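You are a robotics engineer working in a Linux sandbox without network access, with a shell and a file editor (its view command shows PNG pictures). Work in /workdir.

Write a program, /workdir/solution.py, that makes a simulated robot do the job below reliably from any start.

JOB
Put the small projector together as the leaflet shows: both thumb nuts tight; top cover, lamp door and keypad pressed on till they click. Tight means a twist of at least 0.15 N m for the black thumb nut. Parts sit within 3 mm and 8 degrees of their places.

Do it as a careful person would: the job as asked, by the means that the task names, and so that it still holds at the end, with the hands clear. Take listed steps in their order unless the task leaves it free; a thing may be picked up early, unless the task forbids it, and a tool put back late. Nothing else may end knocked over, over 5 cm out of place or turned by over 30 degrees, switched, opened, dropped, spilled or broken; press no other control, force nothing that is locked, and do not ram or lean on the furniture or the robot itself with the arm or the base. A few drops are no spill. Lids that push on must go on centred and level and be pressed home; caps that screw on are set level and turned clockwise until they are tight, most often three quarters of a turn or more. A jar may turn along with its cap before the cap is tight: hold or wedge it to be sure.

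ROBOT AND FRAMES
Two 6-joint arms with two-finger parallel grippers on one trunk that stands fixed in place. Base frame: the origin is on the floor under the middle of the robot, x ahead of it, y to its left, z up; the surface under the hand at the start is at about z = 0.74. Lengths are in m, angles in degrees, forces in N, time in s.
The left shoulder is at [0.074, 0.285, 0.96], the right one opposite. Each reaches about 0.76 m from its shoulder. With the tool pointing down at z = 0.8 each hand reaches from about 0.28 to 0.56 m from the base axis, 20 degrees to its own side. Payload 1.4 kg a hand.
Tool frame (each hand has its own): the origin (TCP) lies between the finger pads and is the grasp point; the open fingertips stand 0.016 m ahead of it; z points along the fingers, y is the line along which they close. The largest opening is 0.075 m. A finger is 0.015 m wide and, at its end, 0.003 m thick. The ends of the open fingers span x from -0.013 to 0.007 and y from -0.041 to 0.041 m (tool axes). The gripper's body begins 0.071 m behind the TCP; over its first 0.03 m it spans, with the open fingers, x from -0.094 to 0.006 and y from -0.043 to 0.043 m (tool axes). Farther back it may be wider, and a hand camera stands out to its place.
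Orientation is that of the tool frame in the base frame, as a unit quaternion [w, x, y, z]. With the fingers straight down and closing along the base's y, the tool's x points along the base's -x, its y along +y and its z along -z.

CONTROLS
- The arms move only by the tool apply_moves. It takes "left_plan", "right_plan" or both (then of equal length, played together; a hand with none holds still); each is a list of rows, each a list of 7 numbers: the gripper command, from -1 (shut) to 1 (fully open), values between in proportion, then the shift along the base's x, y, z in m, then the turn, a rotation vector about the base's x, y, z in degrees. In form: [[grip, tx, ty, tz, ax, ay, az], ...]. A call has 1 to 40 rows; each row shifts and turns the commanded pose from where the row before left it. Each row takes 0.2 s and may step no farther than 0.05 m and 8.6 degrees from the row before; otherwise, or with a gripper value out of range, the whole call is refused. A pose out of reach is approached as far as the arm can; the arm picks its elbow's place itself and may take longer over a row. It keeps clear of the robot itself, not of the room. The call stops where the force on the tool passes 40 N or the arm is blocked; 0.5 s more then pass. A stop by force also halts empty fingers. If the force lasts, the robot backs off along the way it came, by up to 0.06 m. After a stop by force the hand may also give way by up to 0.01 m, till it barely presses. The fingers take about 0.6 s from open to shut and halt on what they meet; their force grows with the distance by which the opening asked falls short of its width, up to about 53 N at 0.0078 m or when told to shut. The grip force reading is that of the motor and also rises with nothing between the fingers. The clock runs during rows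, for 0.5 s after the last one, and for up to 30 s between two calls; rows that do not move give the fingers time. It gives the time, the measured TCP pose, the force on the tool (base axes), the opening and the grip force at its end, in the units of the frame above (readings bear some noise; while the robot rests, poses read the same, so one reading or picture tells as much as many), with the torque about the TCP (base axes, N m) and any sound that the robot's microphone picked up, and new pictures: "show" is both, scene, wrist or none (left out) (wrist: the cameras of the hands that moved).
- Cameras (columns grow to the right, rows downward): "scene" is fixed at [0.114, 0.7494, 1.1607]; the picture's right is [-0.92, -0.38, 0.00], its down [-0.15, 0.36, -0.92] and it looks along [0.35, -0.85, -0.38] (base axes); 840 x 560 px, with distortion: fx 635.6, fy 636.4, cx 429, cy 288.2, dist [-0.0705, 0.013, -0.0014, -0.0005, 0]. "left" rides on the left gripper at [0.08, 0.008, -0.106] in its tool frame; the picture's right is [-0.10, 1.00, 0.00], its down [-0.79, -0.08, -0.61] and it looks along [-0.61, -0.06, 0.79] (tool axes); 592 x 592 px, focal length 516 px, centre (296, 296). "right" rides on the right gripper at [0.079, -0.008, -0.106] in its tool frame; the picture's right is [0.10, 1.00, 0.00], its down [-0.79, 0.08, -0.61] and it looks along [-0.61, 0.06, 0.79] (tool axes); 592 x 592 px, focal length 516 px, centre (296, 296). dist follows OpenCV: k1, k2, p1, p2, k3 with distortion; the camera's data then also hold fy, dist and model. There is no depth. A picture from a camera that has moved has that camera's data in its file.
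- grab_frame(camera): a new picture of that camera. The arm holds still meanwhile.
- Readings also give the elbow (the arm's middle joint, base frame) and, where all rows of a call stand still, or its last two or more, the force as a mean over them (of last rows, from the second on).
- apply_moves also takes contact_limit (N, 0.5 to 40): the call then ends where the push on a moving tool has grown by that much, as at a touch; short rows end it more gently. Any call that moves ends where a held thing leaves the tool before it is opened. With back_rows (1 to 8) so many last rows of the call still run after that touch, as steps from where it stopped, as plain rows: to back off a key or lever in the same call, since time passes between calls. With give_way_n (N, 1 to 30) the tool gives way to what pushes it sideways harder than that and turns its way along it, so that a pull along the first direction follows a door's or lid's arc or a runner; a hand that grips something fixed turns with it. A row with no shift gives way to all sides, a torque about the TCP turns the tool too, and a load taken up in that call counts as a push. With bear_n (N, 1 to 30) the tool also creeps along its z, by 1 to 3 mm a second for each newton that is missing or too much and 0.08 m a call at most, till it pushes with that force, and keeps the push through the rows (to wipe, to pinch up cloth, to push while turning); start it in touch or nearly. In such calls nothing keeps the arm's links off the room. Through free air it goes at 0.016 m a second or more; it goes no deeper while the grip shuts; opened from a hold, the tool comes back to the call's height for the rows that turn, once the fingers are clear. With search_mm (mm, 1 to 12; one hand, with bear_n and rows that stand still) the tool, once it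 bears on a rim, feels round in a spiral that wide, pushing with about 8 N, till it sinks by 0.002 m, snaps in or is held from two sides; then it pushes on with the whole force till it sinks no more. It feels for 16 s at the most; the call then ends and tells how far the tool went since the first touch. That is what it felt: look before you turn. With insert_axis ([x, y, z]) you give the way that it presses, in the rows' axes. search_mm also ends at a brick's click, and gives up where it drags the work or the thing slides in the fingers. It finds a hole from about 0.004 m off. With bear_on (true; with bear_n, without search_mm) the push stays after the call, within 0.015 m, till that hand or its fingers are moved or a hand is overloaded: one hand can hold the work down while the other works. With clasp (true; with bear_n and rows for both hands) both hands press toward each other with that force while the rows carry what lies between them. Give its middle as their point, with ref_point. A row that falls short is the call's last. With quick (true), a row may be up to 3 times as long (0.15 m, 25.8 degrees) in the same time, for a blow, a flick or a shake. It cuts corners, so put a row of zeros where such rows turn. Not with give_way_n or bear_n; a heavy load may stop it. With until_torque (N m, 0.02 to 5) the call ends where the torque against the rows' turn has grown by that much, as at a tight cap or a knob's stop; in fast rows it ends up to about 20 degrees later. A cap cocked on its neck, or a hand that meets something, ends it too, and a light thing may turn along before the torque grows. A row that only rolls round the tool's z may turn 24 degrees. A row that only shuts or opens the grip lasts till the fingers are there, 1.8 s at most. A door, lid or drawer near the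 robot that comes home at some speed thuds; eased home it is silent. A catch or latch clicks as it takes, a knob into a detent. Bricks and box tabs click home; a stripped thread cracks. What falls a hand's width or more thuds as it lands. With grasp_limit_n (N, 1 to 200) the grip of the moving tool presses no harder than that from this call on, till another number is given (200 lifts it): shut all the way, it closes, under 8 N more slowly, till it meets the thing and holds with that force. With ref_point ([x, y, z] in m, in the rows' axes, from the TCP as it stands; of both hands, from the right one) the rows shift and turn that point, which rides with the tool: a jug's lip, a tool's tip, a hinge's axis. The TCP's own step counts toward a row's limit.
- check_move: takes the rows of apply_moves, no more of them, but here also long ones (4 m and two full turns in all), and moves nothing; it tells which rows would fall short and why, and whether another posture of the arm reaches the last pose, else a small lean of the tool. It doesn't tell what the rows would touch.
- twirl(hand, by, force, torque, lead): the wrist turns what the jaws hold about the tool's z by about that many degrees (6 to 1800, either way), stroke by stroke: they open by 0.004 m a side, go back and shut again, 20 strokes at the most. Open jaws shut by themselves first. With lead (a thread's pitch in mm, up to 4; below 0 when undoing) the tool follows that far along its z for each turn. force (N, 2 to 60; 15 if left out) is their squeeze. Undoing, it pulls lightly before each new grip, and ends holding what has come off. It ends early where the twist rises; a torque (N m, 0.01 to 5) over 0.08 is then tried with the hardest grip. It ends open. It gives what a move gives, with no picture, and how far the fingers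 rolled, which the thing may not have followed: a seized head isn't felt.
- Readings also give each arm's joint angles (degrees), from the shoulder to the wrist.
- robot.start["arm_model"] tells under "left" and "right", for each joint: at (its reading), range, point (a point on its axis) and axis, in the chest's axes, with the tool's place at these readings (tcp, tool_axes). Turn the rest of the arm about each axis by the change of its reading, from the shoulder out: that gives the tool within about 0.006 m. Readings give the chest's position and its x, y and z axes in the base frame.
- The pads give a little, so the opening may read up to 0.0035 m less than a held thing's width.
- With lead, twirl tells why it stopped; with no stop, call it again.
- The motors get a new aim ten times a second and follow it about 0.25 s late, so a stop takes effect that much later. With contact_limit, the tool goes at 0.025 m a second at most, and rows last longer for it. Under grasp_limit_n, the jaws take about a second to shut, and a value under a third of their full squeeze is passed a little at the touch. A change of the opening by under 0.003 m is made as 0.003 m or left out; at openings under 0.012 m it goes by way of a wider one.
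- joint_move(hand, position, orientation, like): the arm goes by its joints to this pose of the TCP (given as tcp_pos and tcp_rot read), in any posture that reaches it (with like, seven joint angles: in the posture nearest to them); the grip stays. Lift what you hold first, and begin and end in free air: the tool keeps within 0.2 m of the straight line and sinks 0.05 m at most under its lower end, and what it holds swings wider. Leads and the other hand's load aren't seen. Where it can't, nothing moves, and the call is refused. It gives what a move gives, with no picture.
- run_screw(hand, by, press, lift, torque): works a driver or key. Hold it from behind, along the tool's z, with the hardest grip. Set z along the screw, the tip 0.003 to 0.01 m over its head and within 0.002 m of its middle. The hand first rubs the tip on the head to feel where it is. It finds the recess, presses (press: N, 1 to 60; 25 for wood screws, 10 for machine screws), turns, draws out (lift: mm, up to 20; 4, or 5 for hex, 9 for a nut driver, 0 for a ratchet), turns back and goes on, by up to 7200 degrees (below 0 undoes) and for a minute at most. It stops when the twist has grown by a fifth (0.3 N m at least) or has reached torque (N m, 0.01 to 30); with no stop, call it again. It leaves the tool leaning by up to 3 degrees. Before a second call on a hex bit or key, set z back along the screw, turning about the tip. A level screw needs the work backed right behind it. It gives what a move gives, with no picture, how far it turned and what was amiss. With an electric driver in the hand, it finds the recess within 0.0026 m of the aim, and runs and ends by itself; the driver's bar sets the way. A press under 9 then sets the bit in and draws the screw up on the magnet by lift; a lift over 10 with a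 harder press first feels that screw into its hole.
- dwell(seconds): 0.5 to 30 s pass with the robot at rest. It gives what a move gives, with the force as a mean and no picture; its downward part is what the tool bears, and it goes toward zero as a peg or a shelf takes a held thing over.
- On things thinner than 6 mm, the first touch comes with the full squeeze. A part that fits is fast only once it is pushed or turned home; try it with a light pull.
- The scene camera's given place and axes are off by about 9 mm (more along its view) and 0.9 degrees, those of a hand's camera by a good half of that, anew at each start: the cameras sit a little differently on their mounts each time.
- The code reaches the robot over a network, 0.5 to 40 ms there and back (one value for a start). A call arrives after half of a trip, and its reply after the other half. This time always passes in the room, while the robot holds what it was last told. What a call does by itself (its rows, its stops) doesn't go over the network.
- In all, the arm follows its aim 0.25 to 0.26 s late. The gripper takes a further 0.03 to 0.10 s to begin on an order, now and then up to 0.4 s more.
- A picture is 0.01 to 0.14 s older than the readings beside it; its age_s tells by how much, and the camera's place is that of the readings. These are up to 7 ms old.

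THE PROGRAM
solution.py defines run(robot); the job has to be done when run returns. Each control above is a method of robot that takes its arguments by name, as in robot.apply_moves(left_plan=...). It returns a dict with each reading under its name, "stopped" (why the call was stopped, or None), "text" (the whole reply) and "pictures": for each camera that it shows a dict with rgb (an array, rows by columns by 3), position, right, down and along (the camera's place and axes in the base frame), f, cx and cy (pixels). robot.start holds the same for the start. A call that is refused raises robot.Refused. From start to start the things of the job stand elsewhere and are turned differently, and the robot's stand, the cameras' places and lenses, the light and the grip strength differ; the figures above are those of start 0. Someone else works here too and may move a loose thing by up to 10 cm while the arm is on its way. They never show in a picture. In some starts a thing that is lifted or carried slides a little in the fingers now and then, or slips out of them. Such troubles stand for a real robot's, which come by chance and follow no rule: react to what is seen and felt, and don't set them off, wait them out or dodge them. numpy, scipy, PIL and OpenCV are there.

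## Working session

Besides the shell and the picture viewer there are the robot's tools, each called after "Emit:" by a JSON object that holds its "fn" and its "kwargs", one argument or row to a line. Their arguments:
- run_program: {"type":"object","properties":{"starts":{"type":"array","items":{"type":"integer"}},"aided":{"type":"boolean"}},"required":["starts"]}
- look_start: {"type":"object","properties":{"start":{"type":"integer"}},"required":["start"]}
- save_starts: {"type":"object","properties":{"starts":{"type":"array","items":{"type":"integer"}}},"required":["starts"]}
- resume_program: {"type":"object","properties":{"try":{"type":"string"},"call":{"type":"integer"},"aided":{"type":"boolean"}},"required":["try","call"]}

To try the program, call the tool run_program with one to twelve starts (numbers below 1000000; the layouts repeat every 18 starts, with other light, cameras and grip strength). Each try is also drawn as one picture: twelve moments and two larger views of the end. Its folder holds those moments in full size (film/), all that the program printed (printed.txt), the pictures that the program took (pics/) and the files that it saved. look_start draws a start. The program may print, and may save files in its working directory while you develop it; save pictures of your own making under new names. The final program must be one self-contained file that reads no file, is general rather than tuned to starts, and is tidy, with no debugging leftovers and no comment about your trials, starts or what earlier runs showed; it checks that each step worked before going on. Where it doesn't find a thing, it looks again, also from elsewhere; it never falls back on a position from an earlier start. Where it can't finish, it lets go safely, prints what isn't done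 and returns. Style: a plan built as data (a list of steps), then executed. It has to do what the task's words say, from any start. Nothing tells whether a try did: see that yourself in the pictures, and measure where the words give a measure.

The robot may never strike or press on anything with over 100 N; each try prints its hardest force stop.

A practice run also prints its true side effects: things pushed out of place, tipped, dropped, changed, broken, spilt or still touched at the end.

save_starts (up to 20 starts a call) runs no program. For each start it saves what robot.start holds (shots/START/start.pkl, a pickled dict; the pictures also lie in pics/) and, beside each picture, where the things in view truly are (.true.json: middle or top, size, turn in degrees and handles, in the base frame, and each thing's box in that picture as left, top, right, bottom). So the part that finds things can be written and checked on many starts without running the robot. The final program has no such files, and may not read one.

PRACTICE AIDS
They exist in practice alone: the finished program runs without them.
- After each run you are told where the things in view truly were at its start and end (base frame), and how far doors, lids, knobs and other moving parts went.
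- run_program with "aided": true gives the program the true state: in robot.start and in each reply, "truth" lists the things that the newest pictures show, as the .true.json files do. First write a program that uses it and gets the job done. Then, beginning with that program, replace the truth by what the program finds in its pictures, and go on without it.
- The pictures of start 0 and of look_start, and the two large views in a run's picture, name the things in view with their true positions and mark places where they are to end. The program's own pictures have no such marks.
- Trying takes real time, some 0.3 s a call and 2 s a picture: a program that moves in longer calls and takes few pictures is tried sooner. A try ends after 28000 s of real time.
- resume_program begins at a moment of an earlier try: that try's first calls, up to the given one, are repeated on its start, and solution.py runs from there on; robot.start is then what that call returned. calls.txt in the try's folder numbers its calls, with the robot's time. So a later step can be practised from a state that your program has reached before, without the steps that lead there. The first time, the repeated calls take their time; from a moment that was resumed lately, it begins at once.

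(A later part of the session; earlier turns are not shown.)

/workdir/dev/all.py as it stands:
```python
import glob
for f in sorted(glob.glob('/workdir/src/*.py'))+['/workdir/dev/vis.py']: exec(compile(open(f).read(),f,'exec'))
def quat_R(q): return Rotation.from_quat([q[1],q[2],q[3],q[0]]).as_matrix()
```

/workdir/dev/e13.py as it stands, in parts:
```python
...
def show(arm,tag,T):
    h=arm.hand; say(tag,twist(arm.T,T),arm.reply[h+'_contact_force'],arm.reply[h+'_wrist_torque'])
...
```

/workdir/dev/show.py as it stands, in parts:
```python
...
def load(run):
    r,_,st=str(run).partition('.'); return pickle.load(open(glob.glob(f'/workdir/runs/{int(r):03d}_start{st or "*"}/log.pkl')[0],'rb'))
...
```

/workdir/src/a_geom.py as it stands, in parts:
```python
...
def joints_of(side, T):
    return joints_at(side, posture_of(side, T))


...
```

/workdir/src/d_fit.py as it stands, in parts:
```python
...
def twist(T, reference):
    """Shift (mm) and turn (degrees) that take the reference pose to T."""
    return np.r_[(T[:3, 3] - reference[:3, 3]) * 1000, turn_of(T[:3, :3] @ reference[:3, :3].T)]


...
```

```bash
cd /workdir; cut -c1-170 runs/021_start2/trace.txt | sed -n '111,$p' | grep -v "settled\|descended" | awk '/STEP 1[3-9]|STEP 2/{p=1} p' | cut -c1-150 | head -230
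```

```text
 770.3 STEP 13 put on the video board call 488
 770.3   PICK video left at [495.1 384.6] tilt 10 w 23
 784.8     see#108 cover 0.93/121 d2.2,0.2 | video 0.91/775 d1.5,0.0
 793.7     closed 23.1 26.8
 794.4     see#109 video 0.81/534 d2.4,0.3 | door 0.91/101 d0.5,0.1 | nut 2 0.98/137 d0.1,0.3
 794.4   INSERT video left tilt 10
 798.5     see#110 video 0.79/502 d0.1,0.1 | case 0.74/159 d1.2,0.2 | holder 0.95/420 d1.7,0.3 | nut 1 0.94/53 d0.5,0.1
 802.2     see#111 video 0.76/505 d0.2,0.5 | case 0.93/238 d1.0,0.1 | holder 0.94/367 d0.2,0.0
 818.1     stirred [-0.2 -0.   3.1] -> [ 3.4 -3.9  3.7 -1.  -0.2 -0.1] 3.7
 818.1     see#112 video 0.75/530 d0.4,1.3 | case 0.91/242 d1.3,0.1 | holder 0.92/439 d0.7,0.0
 818.1     felt False [ 4.8 -6.2 10.1 -0.1 -0.1 -0. ] [3.0, -2.3, 3.7]
 820.3     see#113 video 0.71/538 d0.2,0.1 | case 0.91/265 d1.0,0.1 | holder 0.91/447 d0.3,0.1
 839.2     stirred [0.3 0.5 4. ] -> [ 3.8 -2.1  3.7 -1.1 -0.1  0.1] 5.0
 839.2     see#114 video 0.77/530 d0.3,1.4 | case 0.90/238 d2.0,0.2 | holder 0.93/436 d1.1,0.1 | nut 1 0.92/53 d0.2,0.0
 839.2     felt False [ 3.7 -5.3 10.2 -0.1  0.  -0.1] [-2.2, 0.5, 5.0]
 841.3     see#115 video 0.79/538 d0.1,0.1 | case 0.89/253 d1.1,0.1 | holder 0.92/442 d0.2,0.1 | nut 1 0.93/53 d0.4,0.1
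 847.8     felt True [-0.9  1.3 -0.4  0.2  0.3 -0.2] [2.7, -0.6, 3.5]
 851.6     see#116 case 0.88/363 d0.7,0.0 | holder 0.90/840 d0.2,0.0 | video 0.85/729 d0.6,0.4 | nut 1 0.92/94 d0.1,0.0
 851.6     seated [ 0.5 -0.5  0.3  0.3  0.2  0.1]
 851.6 STEP 14 put on the first thumb nut call 535
 851.6   PICK nut 1 right at [ 376.1 -503.3] tilt -0 w 22
 859.8     see#117 holder 0.81/227 d2.0,0.2 | nut 1 0.93/135 d1.7,0.0
 867.6     closed 21.1 27.1
 868.3     see#118 nut 1 0.88/101 d0.9,0.6 | holder 0.76/226 d0.7,0.0
 868.3   INSERT nut 1 right tilt 0
 871.8     see#119 nut 1 0.72/98 d0.1,0.2 | case 0.93/373 d1.5,0.1 | cover 0.99/39 d1.2,0.1 | holder 0.73/67 d1.3,0.2
 877.0     see#120 nut 1 0.82/99 d0.1,0.1 | case 0.93/357 d0.5,0.0 | cover 1.00/49 d0.3,0.0 | holder 0.58/63 d0.3,0.0
 892.5     stirred [ 0.9 -0.1 -1.8] -> [ 1.1 -0.2 -1.5  0.   0.5  0.2] 2.8
 892.5     see#121 nut 1 0.78/100 d0.2,0.3 | case 0.95/313 d0.3,0.1 | holder 0.53/45 d0.4,0.0
 892.5     could be True [ 0.7  0.1 -1.3] [0.3 0.2 0.5]
 892.5     felt True [1.  0.  4.3 0.2 0.8 0.1] [3.6, 2.8, 2.8]
 895.4     stroke 60 False [ 0.  -1.3 -2.  -0.   0.6  0. ] 5.9 0.04 20.9
 898.8     see#122 case 0.96/339 d0.6,0.2 | holder 0.91/276 d1.1,0.1 | nut 1 0.92/144 d1.7,1.0
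 898.8     seated [-0.5 -0.3 -1.5  0.6 -0.8  0. ]
 898.8 STEP 15 tighten the first thumb nut call 566
 907.5     see#123 case 0.90/309 d2.0,0.0 | keypad 0.88/200 d0.3,0.0 | nut 1 0.71/137 d0.3,0.1
 916.6     stroke 215 False [-0.1 -2.6 -2.2 -0.1  0.4  0. ] 4.7 -0.06 21.6
 920.5     see#124 case 0.88/316 d1.1,0.2 | keypad 0.89/124 d0.9,0.1 | nut 1 0.77/142 d0.2,0.0
 929.3     stroke 215 False [ 0.  -0.7 -1.8 -0.3  0.5  0. ] 5.3 0.04 22.0
 933.2     see#125 case 0.88/299 d1.0,0.1 | keypad 0.93/123 d0.7,0.0 | nut 1 0.75/138 d0.1,0.0
 942.8     stroke 215 False [-0.3 -1.9 -2.3  0.1  0.3  0. ] 6.3 0.06 21.8
 946.9     see#126 case 0.89/314 d1.0,0.2 | keypad 0.89/120 d0.7,0.1 | nut 1 0.74/134 d0.1,0.0
 957.1     stroke 214 False [ 0.5 -1.  -1.8 -0.1  0.2  0. ] 6.6 0.08 20.9
 961.0     see#127 case 0.89/292 d0.7,0.0 | keypad 0.92/112 d0.4,0.0 | nut 1 0.76/137 d0.0,0.0
 971.6     stroke 215 False [ 0.5 -1.4 -2.2  0.3  0.3  0. ] 5.7 0.0 21.6
 975.5     see#128 case 0.88/302 d0.9,0.1 | keypad 0.91/110 d0.8,0.0 | nut 1 0.74/138 d0.0,0.0
 985.5     stroke 215 False [-0.  -1.5 -1.7  0.1  0.4  0. ] 6.4 0.06 22.0
 989.4     see#129 case 0.89/325 d0.4,0.1 | keypad 0.92/112 d0.3,0.0 | nut 1 0.69/134 d0.0,0.0
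 998.7     stroke 215 False [-0.7 -0.7 -2.8  0.2  0.4  0. ] 6.4 0.08 21.3
1002.6     see#130 case 0.91/303 d0.3,0.1 | keypad 0.90/107 d0.4,0.0 | nut 1 0.64/137 d0.0,0.0
1013.2     stroke 215 False [-0.2 -0.7 -2.1  0.1  0.3  0. ] 4.9 0.07 20.9
1017.2     see#131 case 0.89/320 d0.6,0.1 | keypad 0.89/106 d0.3,0.0 | nut 1 0.60/138 d0.0,0.0
1027.4     stroke 215 False [ 0.  -1.  -2.1  0.2  0.4  0. ] 5.2 0.01 21.6
1031.3     see#132 case 0.89/316 d0.3,0.1 | keypad 0.89/102 d0.3,0.0 | nut 1 0.62/134 d0.0,0.0
1041.0     stroke 214 False [-0.  -1.4 -4.4 -0.2  0.1  0. ] 4.6 0.11 22.0
1045.0     see#133 case 0.91/300 d0.9,0.1 | keypad 0.92/112 d0.9,0.1 | nut 1 0.67/129 d0.0,0.0
1053.5     stroke 214 False [-0.6 -1.4 -7.5 -0.4  0.4  0. ] 3.2 0.17 22.0
1057.4     see#134 case 0.88/324 d0.6,0.2 | keypad 0.90/103 d0.3,0.0 | nut 1 0.65/130 d0.0,0.0
1066.2     stroke 213 False [-2.5  5.1 -6.9  1.   0.3  0. ] 2.6 0.14 22.2
1070.1     see#135 case 0.88/336 d0.7,0.1 | keypad 0.91/109 d0.5,0.0 | nut 1 0.65/132 d0.0,0.0
1079.9     stroke 212 False [-4.4 11.4 -7.6  1.9  1.2  0. ] 2.8 0.14 21.6
1084.0     see#136 case 0.87/324 d1.1,0.0 | keypad 0.92/93 d0.4,0.0 | nut 1 0.58/128 d0.0,0.0
1093.0     stroke 213 False [-3.9 10.5 -7.8  1.3  1.2  0. ] 2.2 0.17 21.6
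1096.9     see#137 case 0.88/316 d0.3,0.0 | keypad 0.88/86 d0.1,0.0 | nut 1 0.58/128 d0.0,0.0
1106.1       ! apply_moves {'until_torque': 0.12, 'grasp_limit_n': 21, 'quick': True} {'stopped': 'stopped in row 18 (right hand): the held thing left
1106.1   TROUBLE the fingers lost the thumb nut
1106.1   RECOVER None
1117.2     see#138 case 0.84/318 d2.0,0.0 | keypad 0.89/191 d1.0,0.1 | nut 1 0.70/138 d0.1,0.0
1128.2       ! apply_moves {'until_torque': 0.12, 'grasp_limit_n': 21, 'quick': True} {'stopped': 'stopped in row 18 (right hand): the held thing left
1128.2   TROUBLE the fingers lost the thumb nut
1128.2   RECOVER None
1139.2     see#139 case 0.88/302 d0.7,0.4 | keypad 0.88/190 d0.1,0.0 | nut 1 0.70/137 d0.1,0.0
1150.8       ! apply_moves {'until_torque': 0.12, 'grasp_limit_n': 21, 'quick': True} {'stopped': 'stopped in row 17 (right hand): the held thing left
1150.8   TROUBLE the fingers lost the thumb nut
1150.8   RECOVER None
1161.0     see#140 case 0.70/360 d0.6,0.2 | keypad 0.86/174 d0.1,0.0 | nut 1 0.70/135 d0.1,0.0
1173.1       ! apply_moves {'until_torque': 0.12, 'grasp_limit_n': 21, 'quick': True} {'stopped': 'stopped in row 16 (right hand): the held thing left
1173.1   TROUBLE the fingers lost the thumb nut
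1173.1   RECOVER None
1183.2     see#141 case 0.83/325 d0.7,0.2 | keypad 0.85/178 d0.1,0.0 | nut 1 0.69/137 d0.0,0.0
1193.2       ! apply_moves {'until_torque': 0.12, 'grasp_limit_n': 21, 'quick': True} {'stopped': 'stopped in row 13 (right hand): the held thing left
1193.2   TROUBLE the fingers lost the thumb nut
1193.2   RECOVER None
1202.0     see#142 case 0.75/335 d0.6,0.2 | keypad 0.87/160 d0.3,0.0 | nut 1 0.69/136 d0.1,0.0
1214.0       ! apply_moves {'until_torque': 0.12, 'grasp_limit_n': 21, 'quick': True} {'stopped': 'stopped in row 18 (right hand): the held thing left
1214.0   TROUBLE the fingers lost the thumb nut
1214.0   RECOVER None
1225.1     see#143 case 0.89/326 d0.3,0.2 | keypad 0.87/182 d0.3,0.0 | nut 1 0.70/137 d0.0,0.0
1236.1       ! apply_moves {'until_torque': 0.12, 'grasp_limit_n': 21, 'quick': True} {'stopped': 'stopped in row 17 (right hand): the held thing left
1236.1   TROUBLE the fingers lost the thumb nut
1236.1   RECOVER None
1246.3     see#144 case 0.73/339 d0.7,0.2 | keypad 0.88/173 d0.3,0.0 | nut 1 0.75/137 d0.0,0.0
1257.1       ! apply_moves {'until_torque': 0.12, 'grasp_limit_n': 21, 'quick': True} {'stopped': 'stopped in row 17 (right hand): the held thing left
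1257.1   TROUBLE the fingers lost the thumb nut
1257.1   RECOVER None
1267.3     see#145 case 0.68/350 d0.7,0.2 | keypad 0.85/185 d0.4,0.0 | nut 1 0.73/136 d0.0,0.0
1278.4       ! apply_moves {'until_torque': 0.12, 'grasp_limit_n': 21, 'quick': True} {'stopped': 'stopped in row 17 (right hand): the held thing left
1278.4   TROUBLE the fingers lost the thumb nut
1278.4   RECOVER None
1288.6     see#146 case 0.89/322 d0.3,0.2 | keypad 0.86/178 d0.1,0.0 | nut 1 0.70/133 d0.0,0.0
1297.6     stroke 213 False [-4.5  9.8 -6.4  1.4  0.6  0. ] 1.7 0.27 20.7
1298.4     closed 20.5 33.0
1300.0     snug True 0.35 0.08
1302.8 STEP 16 put on the second thumb nut call 718
1302.8   PICK nut 2 left at [422.2 269.9] tilt -0 w 22
1310.3     see#147 nut 2 0.94/147 d1.8,0.6
1319.0     closed 21.3 25.7
1319.8     see#148 nut 2 0.87/97 d1.6,0.3
1319.8   INSERT nut 2 left tilt 0
1327.7     see#149 nut 2 0.75/87 d0.1,0.1 | case 0.87/307 d2.2,0.7 | nut 1 0.83/29 d0.3,0.1
1331.5     see#150 nut 2 0.71/93 d0.1,0.1 | case 0.81/280 s11 d2.2,0.2
1350.3     stirred [-0.2  0.6 -1.6] -> [ 0.   0.5 -2.   0.1  0.6 -0.4] 3.6
1350.3     see#151 nut 2 0.65/86 d0.3,0.4 | case 0.94/273 d0.4,0.2
1350.3     could be False [-0.7 -1.2 -2.7] [0.2 0.3 0.5]
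1350.3     felt False [ 0.4  1.1  6.9 -0.7  0.7 -0.8] [3.4, -2.8, 3.6]
1352.1     see#152 nut 2 0.56/85 d0.4,0.2 | case 0.87/342 d1.3,0.1
1370.9     stirred [0.6 0.3 2.4] -> [ 0.5 -0.3  2.5  0.2 -0.2  0. ] 5.4
1370.9     see#153 nut 2 0.60/83 d1.0,0.1 | case 0.91/266 d1.5,0.2
1370.9     could be False [ 0.4 -1.8  2.7] [0.2 0.3 0.6]
1370.9     felt False [ 0.4 -1.8  8.4 -0.   0.   0.1] [4.9, -5.4, 5.4]
1372.8     see#154 nut 2 0.64/91 d0.7,0.3 | case 0.90/359 s8 d1.7,0.1 | nut 1 0.95/26 d0.3,0.1
1391.9     stirred [-0.8 -0.3  1.3] -> [ 0.2 -0.3  1.9 -0.4  0.3 -0.2] 3.9
1391.9     see#155 nut 2 0.65/83 d0.8,0.3 | case 0.93/277 d2.1,0.1
1391.9     could be False [-1.8 -2.6  1.6] [0.2 0.3 0.5]
1391.9     felt False [-1.6 -3.   8.  -0.4  0.7 -0.2] [5.9, -6.9, 3.9]
1393.8     see#156 nut 2 0.67/96 d0.6,0.3 | case 0.89/354 d1.3,0.1
1412.6     stirred [-0.2  0.2  0.6] -> [-0.1 -1.1  1.3  0.1  0.  -0.3] 5.0
1412.6     see#157 nut 2 0.67/92 d0.8,0.4 | case 0.87/285 d1.7,0.2
1412.6     could be False [-0.3 -3.5  1.2] [0.2 0.3 0.4]
1412.6     felt False [ 0.4 -1.9  7.9  0.1  0.4 -0. ] [5.8, -6.3, 5.0]
1414.5     see#158 nut 2 0.70/96 d0.5,0.1 | case 0.90/343 d0.5,0.1
1433.1     stirred [-0.2  0.9  0.4] -> [ 0.3  0.4  1.3 -0.   0.5 -0.3] 4.0
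1433.1     see#159 nut 2 0.67/80 d0.7,0.2 | case 0.93/278 d1.9,0.1
1433.1     could be False [-0.1 -3.6  1.2] [0.2 0.3 0.4]
1433.1     felt False [-0.5 -2.6  7.9 -0.2  0.7 -0.4] [4.2, -4.2, 4.0]
1434.9     see#160 nut 2 0.66/96 d0.8,0.1 | case 0.88/344 d0.8,0.0
1454.0     stirred [-1.1  0.3  0.6] -> [-0.4  0.2  1.4 -0.   0.3  0. ] 5.2
1454.0     see#161 nut 2 0.65/80 d0.6,0.4 | case 0.95/298 d0.8,0.1
1454.0     could be False [-2.1 -1.4  1.1] [0.2 0.3 0.4]
1454.0     felt False [-0.6 -1.1  7.8 -0.   0.5  0.1] [3.0, -5.6, 5.2]
1456.0     see#162 nut 2 0.74/92 d0.8,0.2 | case 0.91/317 d0.8,0.1
1474.7     stirred [-0.6 -0.3 -2.3] -> [-0.3 -0.4 -2.  -0.2  0.7 -0.4] 1.5
1474.7     see#163 nut 2 0.65/85 d0.4,0.6 | case 0.94/304 d0.6,0.1
1474.7     could be True [-0.5 -0.7 -1.7] [0.2 0.3 0.4]
1474.7     felt True [-0.8 -2.7  3.9  0.1  0.6 -0.3] [5.0, -3.6, 1.5]
1477.1       ! apply_moves {'until_torque': 0.12, 'grasp_limit_n': 21, 'quick': True} {'stopped': 'stopped in row 5 (left hand): the torque grew by th
1477.1     stroke 25 True [-2.3  1.4 -1.6 -0.2  0.8  0. ] -2.2 -0.07 20.9
1480.7     see#164 case 0.92/367 d1.6,0.2 | keypad 0.93/162 d2.5,0.1 | nut 2 0.75/127 d1.7,1.0
1480.7     seated [-0.5  0.6 -1.5 -1.  -0.2 -0.2]
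1480.7 STEP 17 tighten the second thumb nut call 822
1488.8     see#165 case 0.94/423 d1.2,0.3 | door 0.90/38 d1.1,0.0 | keypad 0.86/62 d1.3,0.1 | nut 2 0.90/150 d0.3,0.0
1498.1     stroke 215 False [ 1.1  2.  -5.1  0.5  0.6  0. ] 3.6 -0.04 21.8
1502.0     see#166 case 0.93/401 d0.9,0.2 | door 0.91/90 d0.7,0.1 | keypad 0.81/77 d0.1,0.0 | nut 2 0.84/151 d0.1,0.0
1511.0     stroke 215 False [ 0.7  0.4 -4.   0.4  0.5  0. ] 5.7 0.1 20.9
1515.0     see#167 case 0.90/376 d1.2,0.1 | door 0.90/89 d0.2,0.1 | keypad 0.84/75 d0.4,0.1 | nut 2 0.83/160 d0.1,0.0
1523.4     stroke 215 False [ 0.4  1.1 -4.9  0.2  0.8  0. ] 6.7 0.01 21.6
1527.4     see#168 case 0.90/387 d0.7,0.4 | door 0.91/97 d0.1,0.0 | keypad 0.78/83 d0.2,0.0 | nut 2 0.82/156 d0.1,0.0
1536.5     stroke 215 False [ 0.6  0.2 -1.1  0.3  0.8  0. ] 5.3 0.09 22.0
1540.8     see#169 case 0.92/415 d0.8,0.1 | door 0.90/97 d0.3,0.1 | keypad 0.83/81 d0.2,0.0 | nut 2 0.88/146 d0.1,0.0
1548.7     stroke 215 False [-0.3  1.1 -1.6  0.3  0.8  0. ] 4.8 -0.04 22.0
1552.6     see#170 case 0.94/391 d1.4,0.2 | door 0.90/93 d0.5,0.1 | keypad 0.80/76 d0.4,0.0 | nut 2 0.87/141 d0.1,0.0
1561.1     stroke 215 False [-0.1  1.5 -2.1  0.   0.8  0. ] 5.2 0.06 20.9
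1565.0     see#171 case 0.92/394 d2.4,0.2 | door 0.90/97 d0.9,0.1 | keypad 0.79/81 d0.7,0.1 | nut 2 0.88/141 d0.0,0.0
1574.5     stroke 215 False [ 1.   1.7 -2.1  0.3  0.5  0. ] 3.8 0.09 20.9
1578.5     see#172 case 0.83/386 d2.4,0.5 | door 0.91/98 d0.5,0.1 | keypad 0.78/83 d0.6,0.0 | nut 2 0.88/153 d0.0,0.0
1588.6     stroke 215 False [-0.2  1.1 -0.8  0.3  0.8  0. ] 4.2 -0.05 21.8
1592.5     see#173 case 0.91/417 d0.6,0.0 | door 0.90/97 d0.6,0.0 | keypad 0.82/82 d0.1,0.0 | nut 2 0.87/143 d0.0,0.0
1601.1     stroke 215 False [-0.1  0.7 -2.2  0.3  0.8  0. ] 5.1 0.07 22.0
1605.0     see#174 case 0.94/381 d0.5,0.2 | door 0.91/100 d0.4,0.0 | keypad 0.81/85 d0.1,0.0 | nut 2 0.86/138 d0.0,0.0
1612.6     stroke 213 False [ 0.4  1.3 -1.9  0.3  0.9  0. ] 4.8 0.33 21.1
1613.9     closed 20.9 32.5
1615.4     snug True 0.38 0.065
1618.4 STEP 18 put on the top cover call 879
1618.4   PICK cover left at [690.7 136.7] tilt 32 w 33
1624.2     see#175 cover 0.86/608 d4.0,0.1
1628.6     closed 32.6 50.4
1629.7     see#176 cover 0.76/564 d0.9,0.5
1629.7   SET cover [520. 312.] -135
1634.4     see#177 cover 0.73/572 d1.1,0.3
1641.7     see#178 cover 0.86/580 d1.4,0.2
1641.7   PICK cover left at [520.  312.1] tilt 10 w 27
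1646.5     see#179 cover 0.94/398 s10 d5.8,0.1
1651.8     closed 26.6 49.9
1652.8     see#180 cover 0.93/312 d2.2,0.4
1652.8   INSERT cover left tilt 9
1655.0       ! apply_moves {} {'stopped': 'stopped in row 3 (left hand): the held thing left the tool; the commanded pose is now the measured one'}
1655.0   TROUBLE stopped in row 3 (left hand): the held thing left the tool; the commanded pose is now the measured one
1655.0   RECOVER None
1657.9   FIND cover
1659.8     scan#181 left cover:3.2 | missing 0
1659.8   PICK cover left at [516.1 296.5] tilt 10 w 27
1664.8     see#182 cover 0.95/400 d2.5,0.2
1670.7     closed 26.6 50.5
1671.7     see#183 cover 0.94/319 d1.0,0.3
1671.7   INSERT cover left tilt 10
1680.1     see#184 cover 0.71/331 s20 d2.0,2.2 | case 0.98/130 d1.0,0.2 | holder 0.98/226 d1.5,0.2 | nut 2 0.82/29 d0.1,0.1
1685.2     see#185 cover 0.99/312 s11 d2.0,1.7 | holder 1.00/85 d1.6,0.2
1704.0     stirred [-0.3  0.4  3.5] -> [-0.1  1.8 -0.9  0.9  0.4 -0. ] 2.0
1704.0     felt True [-0.1  1.8  1.3  0.9  0.4 -0. ] [2.7, -3.0, 2.0]
1707.8     see#186 cover 0.88/399 d1.4,0.3 | holder 0.98/583 d1.0,0.1
1707.8     seated [ 0.8 -0.4  1.2  0.2 -0.1  0. ]
1707.8 STEP 19 press the top cover home call 939
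1719.2     see#187 cover 0.91/434 d0.8,0.3 | door 0.85/394 d0.6,0.1 | keypad 0.71/97 d0.1,0.0
1726.0       ! apply_moves {} {'heard': 'snap'}
1727.2     pushed True [-0.8 -1.9 -0.4 -0.1  0.8  0. ]
1729.2     see#188 cover 0.94/353 d1.9,0.2 | door 0.81/170 d0.7,0.1
1729.2 STEP 20 put in the keypad call 951
1729.2   PICK keypad right at [400.9  78.3] tilt -0 w 49
1732.7     see#189 cover 0.67/131 d1.4,0.3 | door 0.97/229 d1.4,0.1 | keypad 0.83/436 d0.5,0.1
1742.2     closed 48.0 44.0
1743.1     see#190 keypad 0.91/367 s9 d3.7,1.1 | cover 0.43/258 d1.3,0.1 | door 0.48/381 d0.4,0.0 REJ
1743.1   SET keypad [400.  72.] 60
1745.3     see#191 keypad 0.87/367 d0.6,0.1 | cover 0.66/38 d1.4,0.1 | door 0.97/252 d0.2,0.0
1754.2     see#192 cover 0.57/33 d1.3,0.1 | door 0.87/228 d0.8,0.1 | keypad 0.84/429 d4.2,0.2
1754.2   PICK keypad right at [397.1  70.5] tilt 10 w 31
1758.5     see#193 cover 1.00/109 d0.8,0.1 | door 0.88/517 d0.4,0.1 | keypad 0.96/369 d0.5,0.0
1763.9     closed 30.1 42.2
1765.2     see#194 keypad 0.88/364 d1.2,0.3 | cover 1.00/115 d0.6,0.0 | door 0.91/126 d0.3,0.1
1765.2   SET keypad [ 448. -576.] 60
1774.2     see#195 keypad 0.86/364 d0.3,0.2
1782.2     see#196 keypad 0.80/456 d1.3,0.2
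1782.2   PICK keypad right at [ 447.3 -576.5] tilt -0 w 31
1789.1     see#197 holder 0.91/203 d0.9,0.1 | keypad 0.97/415 d2.8,0.1
1795.0     closed 30.1 43.4
1795.7     see#198 keypad 0.96/346 d2.1,0.2 | holder 0.89/32 d1.4,0.1
1795.7   INSERT keypad right tilt 0
1800.0     see#199 keypad 0.91/323 d0.2,0.2 | cover 0.93/229 d0.8,0.2 | door 0.88/361 d0.3,0.0
1805.2     see#200 keypad 0.90/321 d0.0,0.1 | case 0.94/38 d1.9,0.1 | cover 0.93/215 d0.7,0.2 | door 0.84/332 d0.2,0.0
1814.5     stirred [0.6 0.9 1.2] -> [1.2 0.7 1.3 0.5 0.5 0.2] 4.2
1821.9     pushed False [ 0.9  0.7  2.8  0.1 -0.   0.1]
```

```bash
cd /workdir; python dev/show.py 21.2 32 32r 34 -z=0.9 -c=3 -box='(0,0,592,520)'
```

```text
(no output)
```

View /workdir/v/s.jpg

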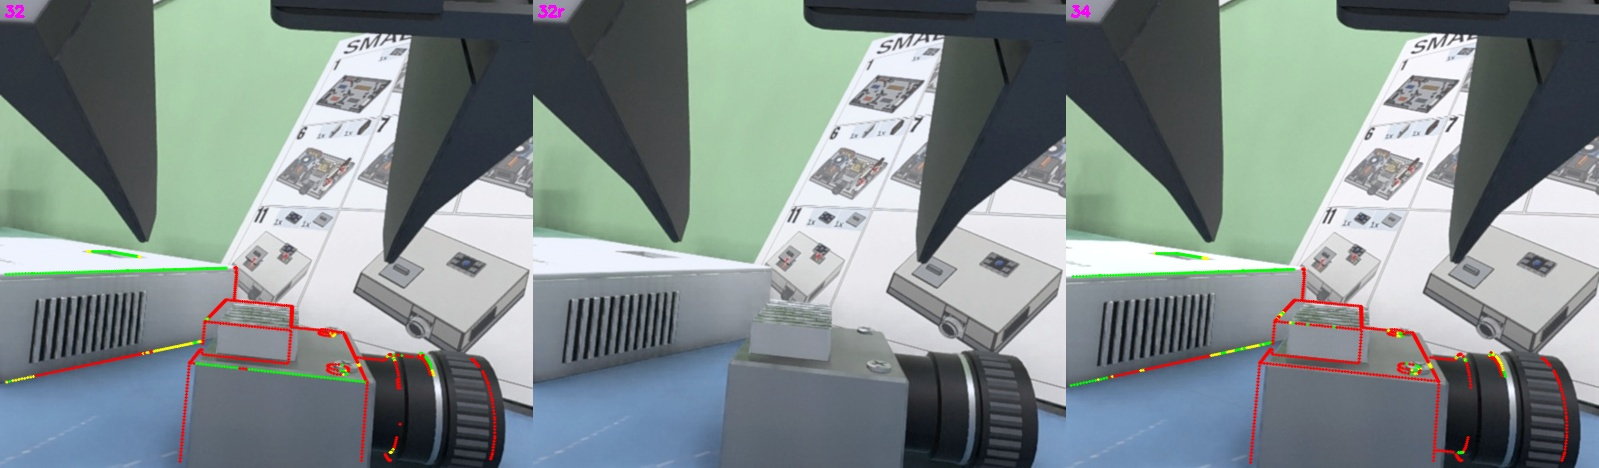

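```bash
cd /workdir; awk '$1>1800' runs/021_start2/trace.txt | cut -c1-150 | grep -v descended | head -70; grep "held thing" runs/021_start2/trace.txt | head -2 | cut -c100-400; awk '$1>299 && $1<770' runs/021_start2/trace.txt | grep -v "see#\|descended\|closed" | cut -c1-110 | awk '/settled/{printf " [%s]", $NF; next}{printf "\n%s",$0}'
```

```text
1805.2     settled [-0.3 -0.2 -0.2  0.1 -0.2 -0.2] 5s
1805.2     see#200 keypad 0.90/321 d0.0,0.1 | case 0.94/38 d1.9,0.1 | cover 0.93/215 d0.7,0.2 | door 0.84/332 d0.2,0.0
1807.2     settled [-0.1  0.   0.2  0.1 -0.1 -0.2] 2s
1814.5     stirred [0.6 0.9 1.2] -> [1.2 0.7 1.3 0.5 0.5 0.2] 4.2
1821.9     pushed False [ 0.9  0.7  2.8  0.1 -0.   0.1]
1821.9     see#201 keypad 0.96/345 d0.2,0.1 | cover 0.96/184 d1.5,0.3 | door 0.82/278 d0.1,0.0
1821.9     felt False [ 0.2  0.   1.2  0.1  0.3 -0.1] [-0.2, 0.9, 0.3]
1823.6     see#202 keypad 0.82/345 d0.1,0.1 | case 0.97/41 d0.9,0.1 | cover 0.97/187 d0.2,0.1 | door 0.83/275 d0.2,0.0
1834.8     settled [ 0.   0.5 -0.   0.3 -0.  -0.2] 11s
1843.8     pushed False [ 0.2  0.6 -0.3  0.4 -0.1  0. ]
1843.8     see#203 keypad 0.95/306 d0.1,0.1 | case 0.99/37 d0.3,0.0 | cover 0.99/176 d0.2,0.0 | door 0.81/276 d0.2,0.0
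1843.8     felt False [ 0.2  0.1 -0.4  0.4  0.1 -0.1] [0.2, 0.5, 2.3]
1845.5     see#204 keypad 0.90/345 d0.1,0.0 | case 0.99/37 d0.4,0.0 | cover 0.96/188 d0.2,0.1 | door 0.83/284 d0.3,0.0
1852.2     settled [-0.1 -0.3  0.4  0.   0.   0. ] 7s
1861.1     pushed False [ 0.6  0.3  1.7  0.6 -0.1  0.2]
1861.1     see#205 keypad 0.94/345 d0.2,0.3 | case 0.92/39 d0.8,0.1 | cover 0.98/176 d0.3,0.1 | door 0.82/271 d0.4,0.0
1861.1     felt False [0.2 1.  1.5 0.4 0.1 0.3] [-1.5, -0.9, -0.1]
1862.8     see#206 keypad 0.91/345 d0.1,0.1 | case 0.99/37 d0.1,0.0 | cover 0.99/182 d0.4,0.0 | door 0.83/290 d0.1,0.0
1874.1     settled [ 0.5  0.2  0.9 -0.  -0.1 -0.2] 11s
1878.1       ! apply_moves {} {'heard': 'snap'}
1879.2       ! apply_moves {} {'heard': 'pop'}
1879.2     pushed True [ 0.9 -1.1 -1.3 -0.1  0.3  0.1]
1879.2     felt True [ 0.9 -1.1 -1.3 -0.1  0.3  0.1] [-4.9, -2.6, 2.0]
1881.0       ! apply_moves {} {'heard': 'snap'}
1882.8     see#207 case 0.97/41 d0.3,0.1 | cover 0.72/230 d0.2,0.1 | door 0.81/318 d0.2,0.0 | keypad 0.97/372 d0.9,0.2
1882.8 STEP 21 press the keypad home call 1070
1882.8 STEP 22 put on the lamp door call 1070
1882.8   PICK door left at [412.3 158.6] tilt 0 w 7
1894.1     see#208 door 0.81/384 d0.6,0.2
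1897.3     settled [ 0.5 -0.6  0.2 -0.3  0.3  0. ] 3s
1899.4     closed 6.2 44.9
1900.2     see#209 door 0.74/339 d0.4,0.4 | cover 0.99/39 d0.6,0.1
1900.2   SET door [424.  96.] 165
1902.0     see#210 door 0.74/339 d0.0,0.1 | cover 0.77/117 d1.2,0.2
1905.3     settled [ 0.4 -0.1  1.3 -0.  -0.3 -0.2] 3s
1909.8     see#211 cover 0.73/133 d0.7,0.2 | door 0.80/385 d0.8,0.3
1909.8   PICK door right at [425.2  94.6] tilt -10 w 7
1922.2     see#212 cover 1.00/102 d0.4,0.1 | door 0.97/247 d0.8,0.1
1927.0     settled [-0.4 -0.2 -0.8  0.2  0.2  0.2] 5s
1929.8     closed 5.9 54.5
1930.6     see#213 door 0.95/191 d0.8,0.8 | cover 0.01/112 d0.6,0.0 REJ
1930.6   INSERT door right tilt -11
1939.3     see#214 door 0.93/189 d0.2,1.0 | cover 1.00/204 d1.1,0.1 | holder 0.98/95 d1.3,0.1
1942.8     settled [-0.4 -0.1  0.2 -0.  -0.2 -0.2] 4s
1942.8     see#215 door 0.68/189 d0.2,0.5 | cover 0.91/150 d0.4,0.1 | holder 0.96/71 d0.4,0.0
1954.0     settled [ 0.4 -0.3 -0.4 -0.  -0.1 -0.3] 11s
1958.8       ! apply_moves {} {'heard': 'snap'}
1960.2     pushed True [-0.3 -0.2  0.3  0.8  0.5  0. ]
1960.2     felt True [-0.3 -0.2  0.3  0.8  0.5  0. ] [-7.9, -0.7, 0.2]
1963.8     see#216 cover 0.92/160 d0.8,0.1 | holder 0.95/245 d0.4,0.0 | door 0.96/247 d2.0,0.7
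1963.8 STEP 23 press the lamp door home call 1121
1963.8 STEP 99 take the hands clear call 1121
stopped in row 18 (right hand): the held thing left the tool; the commanded pose is now the measured one'}
stopped in row 18 (right hand): the held thing left the tool; the commanded pose is now the measured one'}

 299.2     scan#43 right case:2.5 optics:1.8 cover:2.9 | missing 0
 299.2   PICK optics right at [689.3 -78.5] tilt 56 w 24
 305.4   TROUBLE the optical unit is not where it was
 305.4   RECOVER optics
 307.2   FIND optics
 310.0     scan#45 right case:2.5 optics:1.8 cover:2.9 | missing 0
 310.0   PICK optics right at [689.2 -78.6] tilt 56 w 24 [5s]
 324.6   SET optics [ 472. -624.] -30 [3s]
 338.2   PICK optics right at [ 472.7 -625.4] tilt 18 w 24 [6s]
 351.6   INSERT optics right tilt 18 [3s] [5s]
 368.8     felt True [-0.  -0.5  0.3  0.1  0.   0.2] [-0.9, 0.9, 1.6]
 372.2     seated [ 0.2  0.2  0.6 -0.1 -1.5  0.2]
 372.2 STEP 4 fit the exhaust fan call 217
 372.2   PICK fan right at [ 407.9 -230.1] tilt 0 w 50 [4s]
 384.7   INSERT fan right tilt 0 [3s] [11s]
 407.8     felt True [-0.1  0.3  0.4  0.1 -0.   0.4] [0.0, 0.2, 4.3]
 411.4     seated [-1.  -0.1  1.5 -0.1  0.5  0.4]
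 411.4 STEP 5 fit the lamp call 244
 411.4   PICK lamp right at [ 398.7 -579.5] tilt 0 w 46 [5s]
 431.1   INSERT lamp right tilt 0 [4s] [11s]
 458.5     felt True [-0.4  0.9 -1.5  0.4  0.3 -0.1] [-0.3, 0.3, 2.3]
 462.2     seated [ 0.8  0.3 -1.3  0.3 -0.6 -0.1]
 462.2 STEP 6 fit the blower call 274
 462.2   PICK blower right at [ 602.6 -480.7] tilt 38 w 46 [7s]
 481.6   SET blower [ 424. -600.] 135 [3s]
 491.7   PICK blower right at [ 425.3 -600.6] tilt 0 w 46 [4s]
 502.6   INSERT blower right tilt 0 [4s] [2s]
 522.1     felt True [-0.7  0.8 -1.2  0.2  0.5  0.1] [-0.3, 0.8, 3.4]
 526.2     seated [-0.2  0.5 -0.4  0.   0.3  0. ]
 526.2 STEP 7 fit the ballast card call 316
 526.2   PICK ballast right at [ 733.  -302.1] tilt 56 w 12 [4s]
 541.6   SET ballast [ 400. -576.] 165 [3s]
 553.0   PICK ballast right at [ 401.2 -577.7] tilt -0 w 12 [3s]
 564.6   INSERT ballast right tilt 0 [4s] [11s]
 588.2     felt True [-0.   0.9 -2.2  0.2  0.2  0.1] [-1.2, 0.0, 3.2]
 592.0     seated [-0.3  1.  -0.7  1.3  0.7  0.1]
 592.0 STEP 8 fit the mains board call 362
 592.0   PICK mains right at [ 567.9 -356.9] tilt 18 w 26 [3s]
 604.5   INSERT mains right tilt 18 [4s] [5s]
 620.8     felt True [-0.  -0.1  0.9  0.1  0.2  0.3] [0.3, -0.1, 2.8]
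 624.7     seated [-0.4  0.2  1.4  0.2 -0.   0.1]
 624.7 STEP 9 fit the filter call 386
 624.7   PICK filter right at [ 443.6 -278.4] tilt 18 w 50 [6s]
 636.5   INSERT filter right tilt 16 [5s] [8s]
 656.5     felt True [-0.8  0.2  0.1 -0.1  0.3  0.2] [0.2, 1.7, 2.7]
 660.1     seated [ 1.1  0.7 -0.7  0.8 -1.3  0.7]
 660.1 STEP 10 fit the loudspeaker call 413
 660.1   PICK speaker right at [ 535.9 -236.6] tilt 0 w 36 [3s]
 673.3   INSERT speaker right tilt -1 [3s] [11s]
 696.8     felt True [ 0.3  0.6 -0.7  0.   0.3  0.1] [-2.4, -2.0, 3.7]
 700.6     seated [-0.7 -0.3  1.8  0.5 -1.4  0.7]
 700.6 STEP 11 put on the first spacer call 440
 700.6   PICK spacer 1 right at [ 470.5 -528.3] tilt -0 w 12 [7s]
 715.9   INSERT spacer 1 right tilt 0 [4s] [7s]
 736.3     felt True [-0.6 -0.5 23.2 -0.1  0.1  0.1] [1.2, 0.3, 10.9]
 739.9     seated [-0.2  0.4  1.3 -0.   0.2  0. ]
 739.9 STEP 12 put on the second spacer call 466
 739.9   PICK spacer 2 right at [ 529.8 -289.5] tilt 18 w 12 [3s]
 749.6   INSERT spacer 2 right tilt 18 [4s] [3s]
 766.7     felt True [-0.5 -1.  24.1 -0.1  0.3 -0.1] [0.2, -0.2, 10.5]
```

```bash
cd /workdir; for s in 0 5; do grep -n -B7 -A12 "TROUBLE the bottom case" runs/021_start$s/trace.txt | cut -c1-170 | head -24; echo; done; grep -B8 -A6 "held thing" runs/021_start5/trace.txt | cut -c1-190; tail -3 runs/021_start5/calls.txt; ls runs/021_start5/pics | tail -4
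```

```text
265- 825.3       ! apply_moves {'grasp_limit_n': 30} {'stops so far': '1, the hardest at 40 N'}
266- 825.3     closed 49.6 25.9
267- 826.2       ! apply_moves {} {'stops so far': '1, the hardest at 40 N'}
268- 826.2     see#115 filter 0.74/416 d0.9,1.5 | holder 0.93/283 s11 d2.2,0.1
269- 826.2   INSERT filter right tilt -1
270- 830.0       ! apply_moves {} {'stops so far': '1, the hardest at 40 N'}
271- 830.0     see#116 filter 0.59/416 d0.3,0.2 | case 0.12/841 d0.9,0.1 REJ | case~ 0.21/774 s17 d21.1,1.8 REJ | cover 0.00/52 d0.0,0.0 REJ | video 0.06/441 d1.4,0.1 REJ
272: 830.0   TROUBLE the bottom case is not where it was
273- 830.0   RECOVER case
274- 831.7       ! apply_moves {} {'stops so far': '1, the hardest at 40 N'}
275- 831.7   FIND case
276- 834.4       ! apply_moves {} {'stops so far': '1, the hardest at 40 N'}
277- 834.4     scan#117 right spacer 1:2.0 video:2.2 keypad:1.8 door:2.5 filter:1.8 nut 2:1.6 speaker:1.8 cover:2.9 | missing 8
278- 838.2       ! apply_moves {} {'stops so far': '1, the hardest at 40 N'}
279- 838.2     scan#118 right spacer 2:1.8 speaker:1.8 cover:2.9 filter:1.8 | missing 8
280- 841.8       ! apply_moves {} {'stops so far': '1, the hardest at 40 N'}
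281- 841.8     scan#119 right spacer 2:1.8 video:2.2 filter:1.8 spacer 1:2.0 speaker:1.8 cover:2.9 | missing 8
282- 846.7       ! apply_moves {} {'stops so far': '1, the hardest at 40 N'}
283- 846.7     scan#120 right spacer 1:2.0 spacer 2:1.8 video:2.2 keypad:1.8 speaker:1.8 cover:2.9 | missing 8
284- 849.8       ! apply_moves {} {'stops so far': '1, the hardest at 40 N'}

200- 576.5     see#79 case 0.89/351 d1.8,0.1 | cover 0.91/108 d0.5,0.1 | holder 0.91/212 d0.8,0.1 | video 0.05/400 d0.0,0.0 REJ | door 0.89/115 d0.9,0.1 | filter 0.67/472
201- 580.3     settled [-0.  -0.6 -0.5 -0.   0.2 -0. ] 4s
202- 581.4     descended [-0.8 -0.2 -0.9 -0.   0.2  0.1]
203- 582.7     closed 49.2 26.4
204- 583.5     see#80 filter 0.70/423 d0.8,2.4 | case 0.91/227 d0.3,0.1 | holder 0.86/308 s12 d1.0,0.2 | video 0.06/357 d0.1,0.0 REJ | door 0.86/103 d0.5,0.1 | keypad 0.9
205- 583.5   INSERT filter right tilt 16
206- 587.5     see#81 filter 0.57/425 d0.2,0.3 | case 0.14/761 s11 d3.7,0.3 REJ | case~ 0.21/686 s10 d15.5,0.3 REJ | cover 0.00/125 d0.0,0.0 REJ | video 0.00/250 d0.0,0.0
207: 587.5   TROUBLE the bottom case is not where it was
208- 587.5   RECOVER case
209- 589.1   FIND case
210- 592.0     scan#82 right  | missing 8
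211- 597.5     scan#83 right keypad:2.0 holder:2.4 door:2.7 nut 2:1.7 speaker:2.0 cover:2.8 | missing 8
212- 600.0     scan#84 right nut 2:1.7 spacer 1:2.0 cover:2.8 filter:1.9 | missing 8
213- 606.0     scan#85 right holder:2.4 filter:1.9 | missing 8
214- 610.9     scan#86 right holder:2.4 nut 1:1.7 filter:1.9 | missing 8
215- 615.6     scan#87 right cover:2.8 spacer 2:1.9 keypad:2.0 door:2.7 filter:1.9 spacer 1:2.0 nut 2:1.7 | missing 8
216- 619.4     scan#88 right speaker:2.0 cover:2.8 | missing 8
217- 624.0     scan#89 right cover:2.8 video:1.7 keypad:2.0 door:2.7 filter:1.9 nut 2:1.7 | missing 8
218- 629.0     scan#90 right holder:2.4 video:1.7 nut 2:1.7 filter:1.9 | missing 8
219- 634.5     scan#91 right  | missing 8

 387.6 STEP 5 fit the lamp call 220
 387.6   PICK lamp right at [ 630.7 -425.9] tilt 38 w 46
 394.1     see#56 lamp 0.82/482 d1.2,0.1
 397.7     settled [-0.9 -0.1 -1.3 -0.1  0.3 -0. ] 4s
 399.6     descended [ 0.1  0.2  1.  -0.2 -0.  -0. ]
 400.8     closed 45.6 27.0
 401.5     see#57 lamp 0.77/473 d0.6,0.5
 401.5   SET lamp [ 496. -408.] 135
 405.4       ! apply_moves {} {'stopped': 'stopped in row 9 (right hand): the held thing left the tool; the commanded pose is now the measured one'}
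 405.4   TROUBLE stopped in row 9 (right hand): the held thing left the tool; the commanded pose is now the measured one
 405.4   RECOVER None
 408.2   FIND lamp
 410.5     scan#58 right mains:1.7 ballast:1.7 holder:2.4 nut 1:1.7 blower:2.5 lamp:2.2 | missing 0
 410.5   PICK lamp right at [ 554.  -413.3] tilt 10 w 46
 414.0     see#59 lamp 0.94/621 d2.5,0.3
 420.8     settled [-1.2  0.9 -1.4 -0.2  0.5  0.3] 7s
424 756.7 s apply_moves
425 756.7 s grab_frame
426 760.4 s apply_moves
463_right.json
463_right.png
470_right.json
470_right.png
```

```bash
cd /workdir; cat > /tmp/a.py <<'E'
exec(open('/workdir/dev/show.py').read().split("if __name__")[0])
import json
for run,i,t in (('21.0',116,830.0),('21.5',81,587.5)):
    L=load(run); M=pickle.load(open(f'/workdir/runs/021_start{run[3:]}/moves.pkl','rb'))
    for m in M:
        if t-5<m['t']<t+3: print(m['t'],'aim',joints_of(m['side'],m['aim']).round(1),'read',joints_of(m['side'],m['read']).round(1),(m['read'][:3,3]*1000).round(),m['F'],m['why'])
    for k in (i-1,i,i+1):
        l=L[k]; print(k,l['t'],'read',joints_of(-1,l['read']).round(1),'tool-read',twist(l['tool'],l['read']).round(1), 'case',(l['things']['case'][:3,3]*1000).round(1) if 'case' in l['things'] else None,'cover',(l['things']['cover'][:3,3]*1000).round(1))
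E
python /tmp/a.py; grep -n " 58[37]\.[0-9] s" runs/021_start5/calls.txt; ls runs/021_start5/pics | head -50 | tr '\n' ' '
```

```text
825.3 aim [ 18.3   6.1 146.3  24.7  88.4 -70.5] read [ 18.5   6.1 146.4  24.5  88.4 -70.5] [ 273. -267.  791.] [0.2, -0.1, -0.6] None
826.2 aim [ 18.2   1.9 144.4  30.9  88.2 -70.4] read [ 18.3   2.2 144.9  30.5  88.4 -70.3] [ 270. -269.  809.] [-3.8, 0.0, -0.9] None
830.0 aim [ 43.2  71.3  23.9  82.4  89.4 -46.7] read [ 43.1  70.4  25.9  79.4  88.8 -46.6] [450.  25. 839.] [-6.7, -7.7, -0.7] None
831.7 aim [ 43.   69.   28.6  78.   88.7 -46.3] read [ 43.   70.   28.2  77.7  88.8 -46.7] [450.  24. 832.] [2.7, 3.6, 0.9] None
115 826.2 read [ 18.2   2.  145.1  30.4  88.4 -70.5] tool-read [-4.5 -6.4 -0.8 -2.2  2.5 -0.3] case [421.6 -81.  740.2] cover [452.8 190.9 740.4]
116 830.0 read [ 43.1  69.5  27.6  78.4  89.  -46.7] tool-read [  2.4 -14.   -2.2  -3.4   1.6  -0.3] case [421.6 -81.  740.2] cover [452.8 190.9 740.4]
117 834.4 read [ 21.1   6.5  90.4  71.3  84.2 -27.6] tool-read [-1.  -7.9  2.  -2.   2.  -0.3] case None cover [452.5 190.9 740.5]
582.7 aim [ 14.5  29.3 111.8  30.2  69.1 -76.4] read [ 14.8  29.  111.8  30.3  69.3 -75.8] [ 419. -185.  796.] [0.5, 1.2, 0.2] None
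583.5 aim [ 14.4  26.9 110.5  33.7  69.  -76.6] read [ 14.8  27.2 110.6  33.8  69.2 -75.9] [ 417. -186.  810.] [-0.6, 0.8, -1.7] None
587.5 aim [ 39.   68.1  29.1  68.   74.  -50.9] read [ 39.2  67.6  28.8  68.1  73.6 -50.5] [479.  60. 851.] [1.4, 0.8, 0.6] None
589.1 aim [ 38.9  66.4  32.1  66.2  73.5 -51.1] read [ 39.1  68.2  29.1  68.2  73.3 -50.4] [477.  59. 844.] [4.9, 4.6, -0.2] None
80 583.5 read [ 14.8  27.2 110.7  33.7  69.2 -75.9] tool-read [-16.6  -8.6  -4.4  -4.4   3.3  -1.1] case [441.  -40.4 740.3] cover [599.4 246.1 740. ]
81 587.5 read [ 39.2  67.5  29.2  68.   73.7 -50.5] tool-read [-10.2 -14.8  -7.3  -5.7   1.5  -1.6] case [441.  -40.4 740.3] cover [599.4 246.1 740. ]
82 592.0 read [29.3 13.9 81.1 70.2 85.6 -2.3] tool-read [-12.2 -10.7  -3.4  -4.8   2.3  -1.6] case None cover [599.4 246.1 740. ]
344:344 583.5 s apply_moves
345:345 583.5 s grab_frame
346:346 587.5 s apply_moves
347:347 587.6 s grab_frame
000_left.json 000_left.png 000_right.json 000_right.png 000_scene.json 000_scene.png 004_left.json 004_left.png 005_right.json 005_right.png 007_right.json 007_right.png 010_right.json 010_right.png 013_right.json 013_right.png 016_right.json 016_right.png 019_right.json 019_right.png 022_right.json 022_right.png 025_right.json 025_right.png 029_left.json 029_left.png 032_left.json 032_left.png 034_left.json 034_left.png 037_left.json 037_left.png 040_left.json 040_left.png 042_left.json 042_left.png 045_left.json 045_left.png 049_right.json 049_right.png 052_right.json 052_right.png 054_right.json 054_right.png 057_right.json 057_right.png 059_right.json 059_right.png 062_right.json 062_right.png 
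```

```bash
cd /workdir; cat runs/021_start5/pics/347_right.json; ls runs/021_start5/pics | grep -c png; python dev/show.py 21.5 81 21.0:116 -z=1.3 -c=2 -box='(0,0,592,592)'
```

```text
121cat: runs/021_start5/pics/347_right.json: No such file or directory
```

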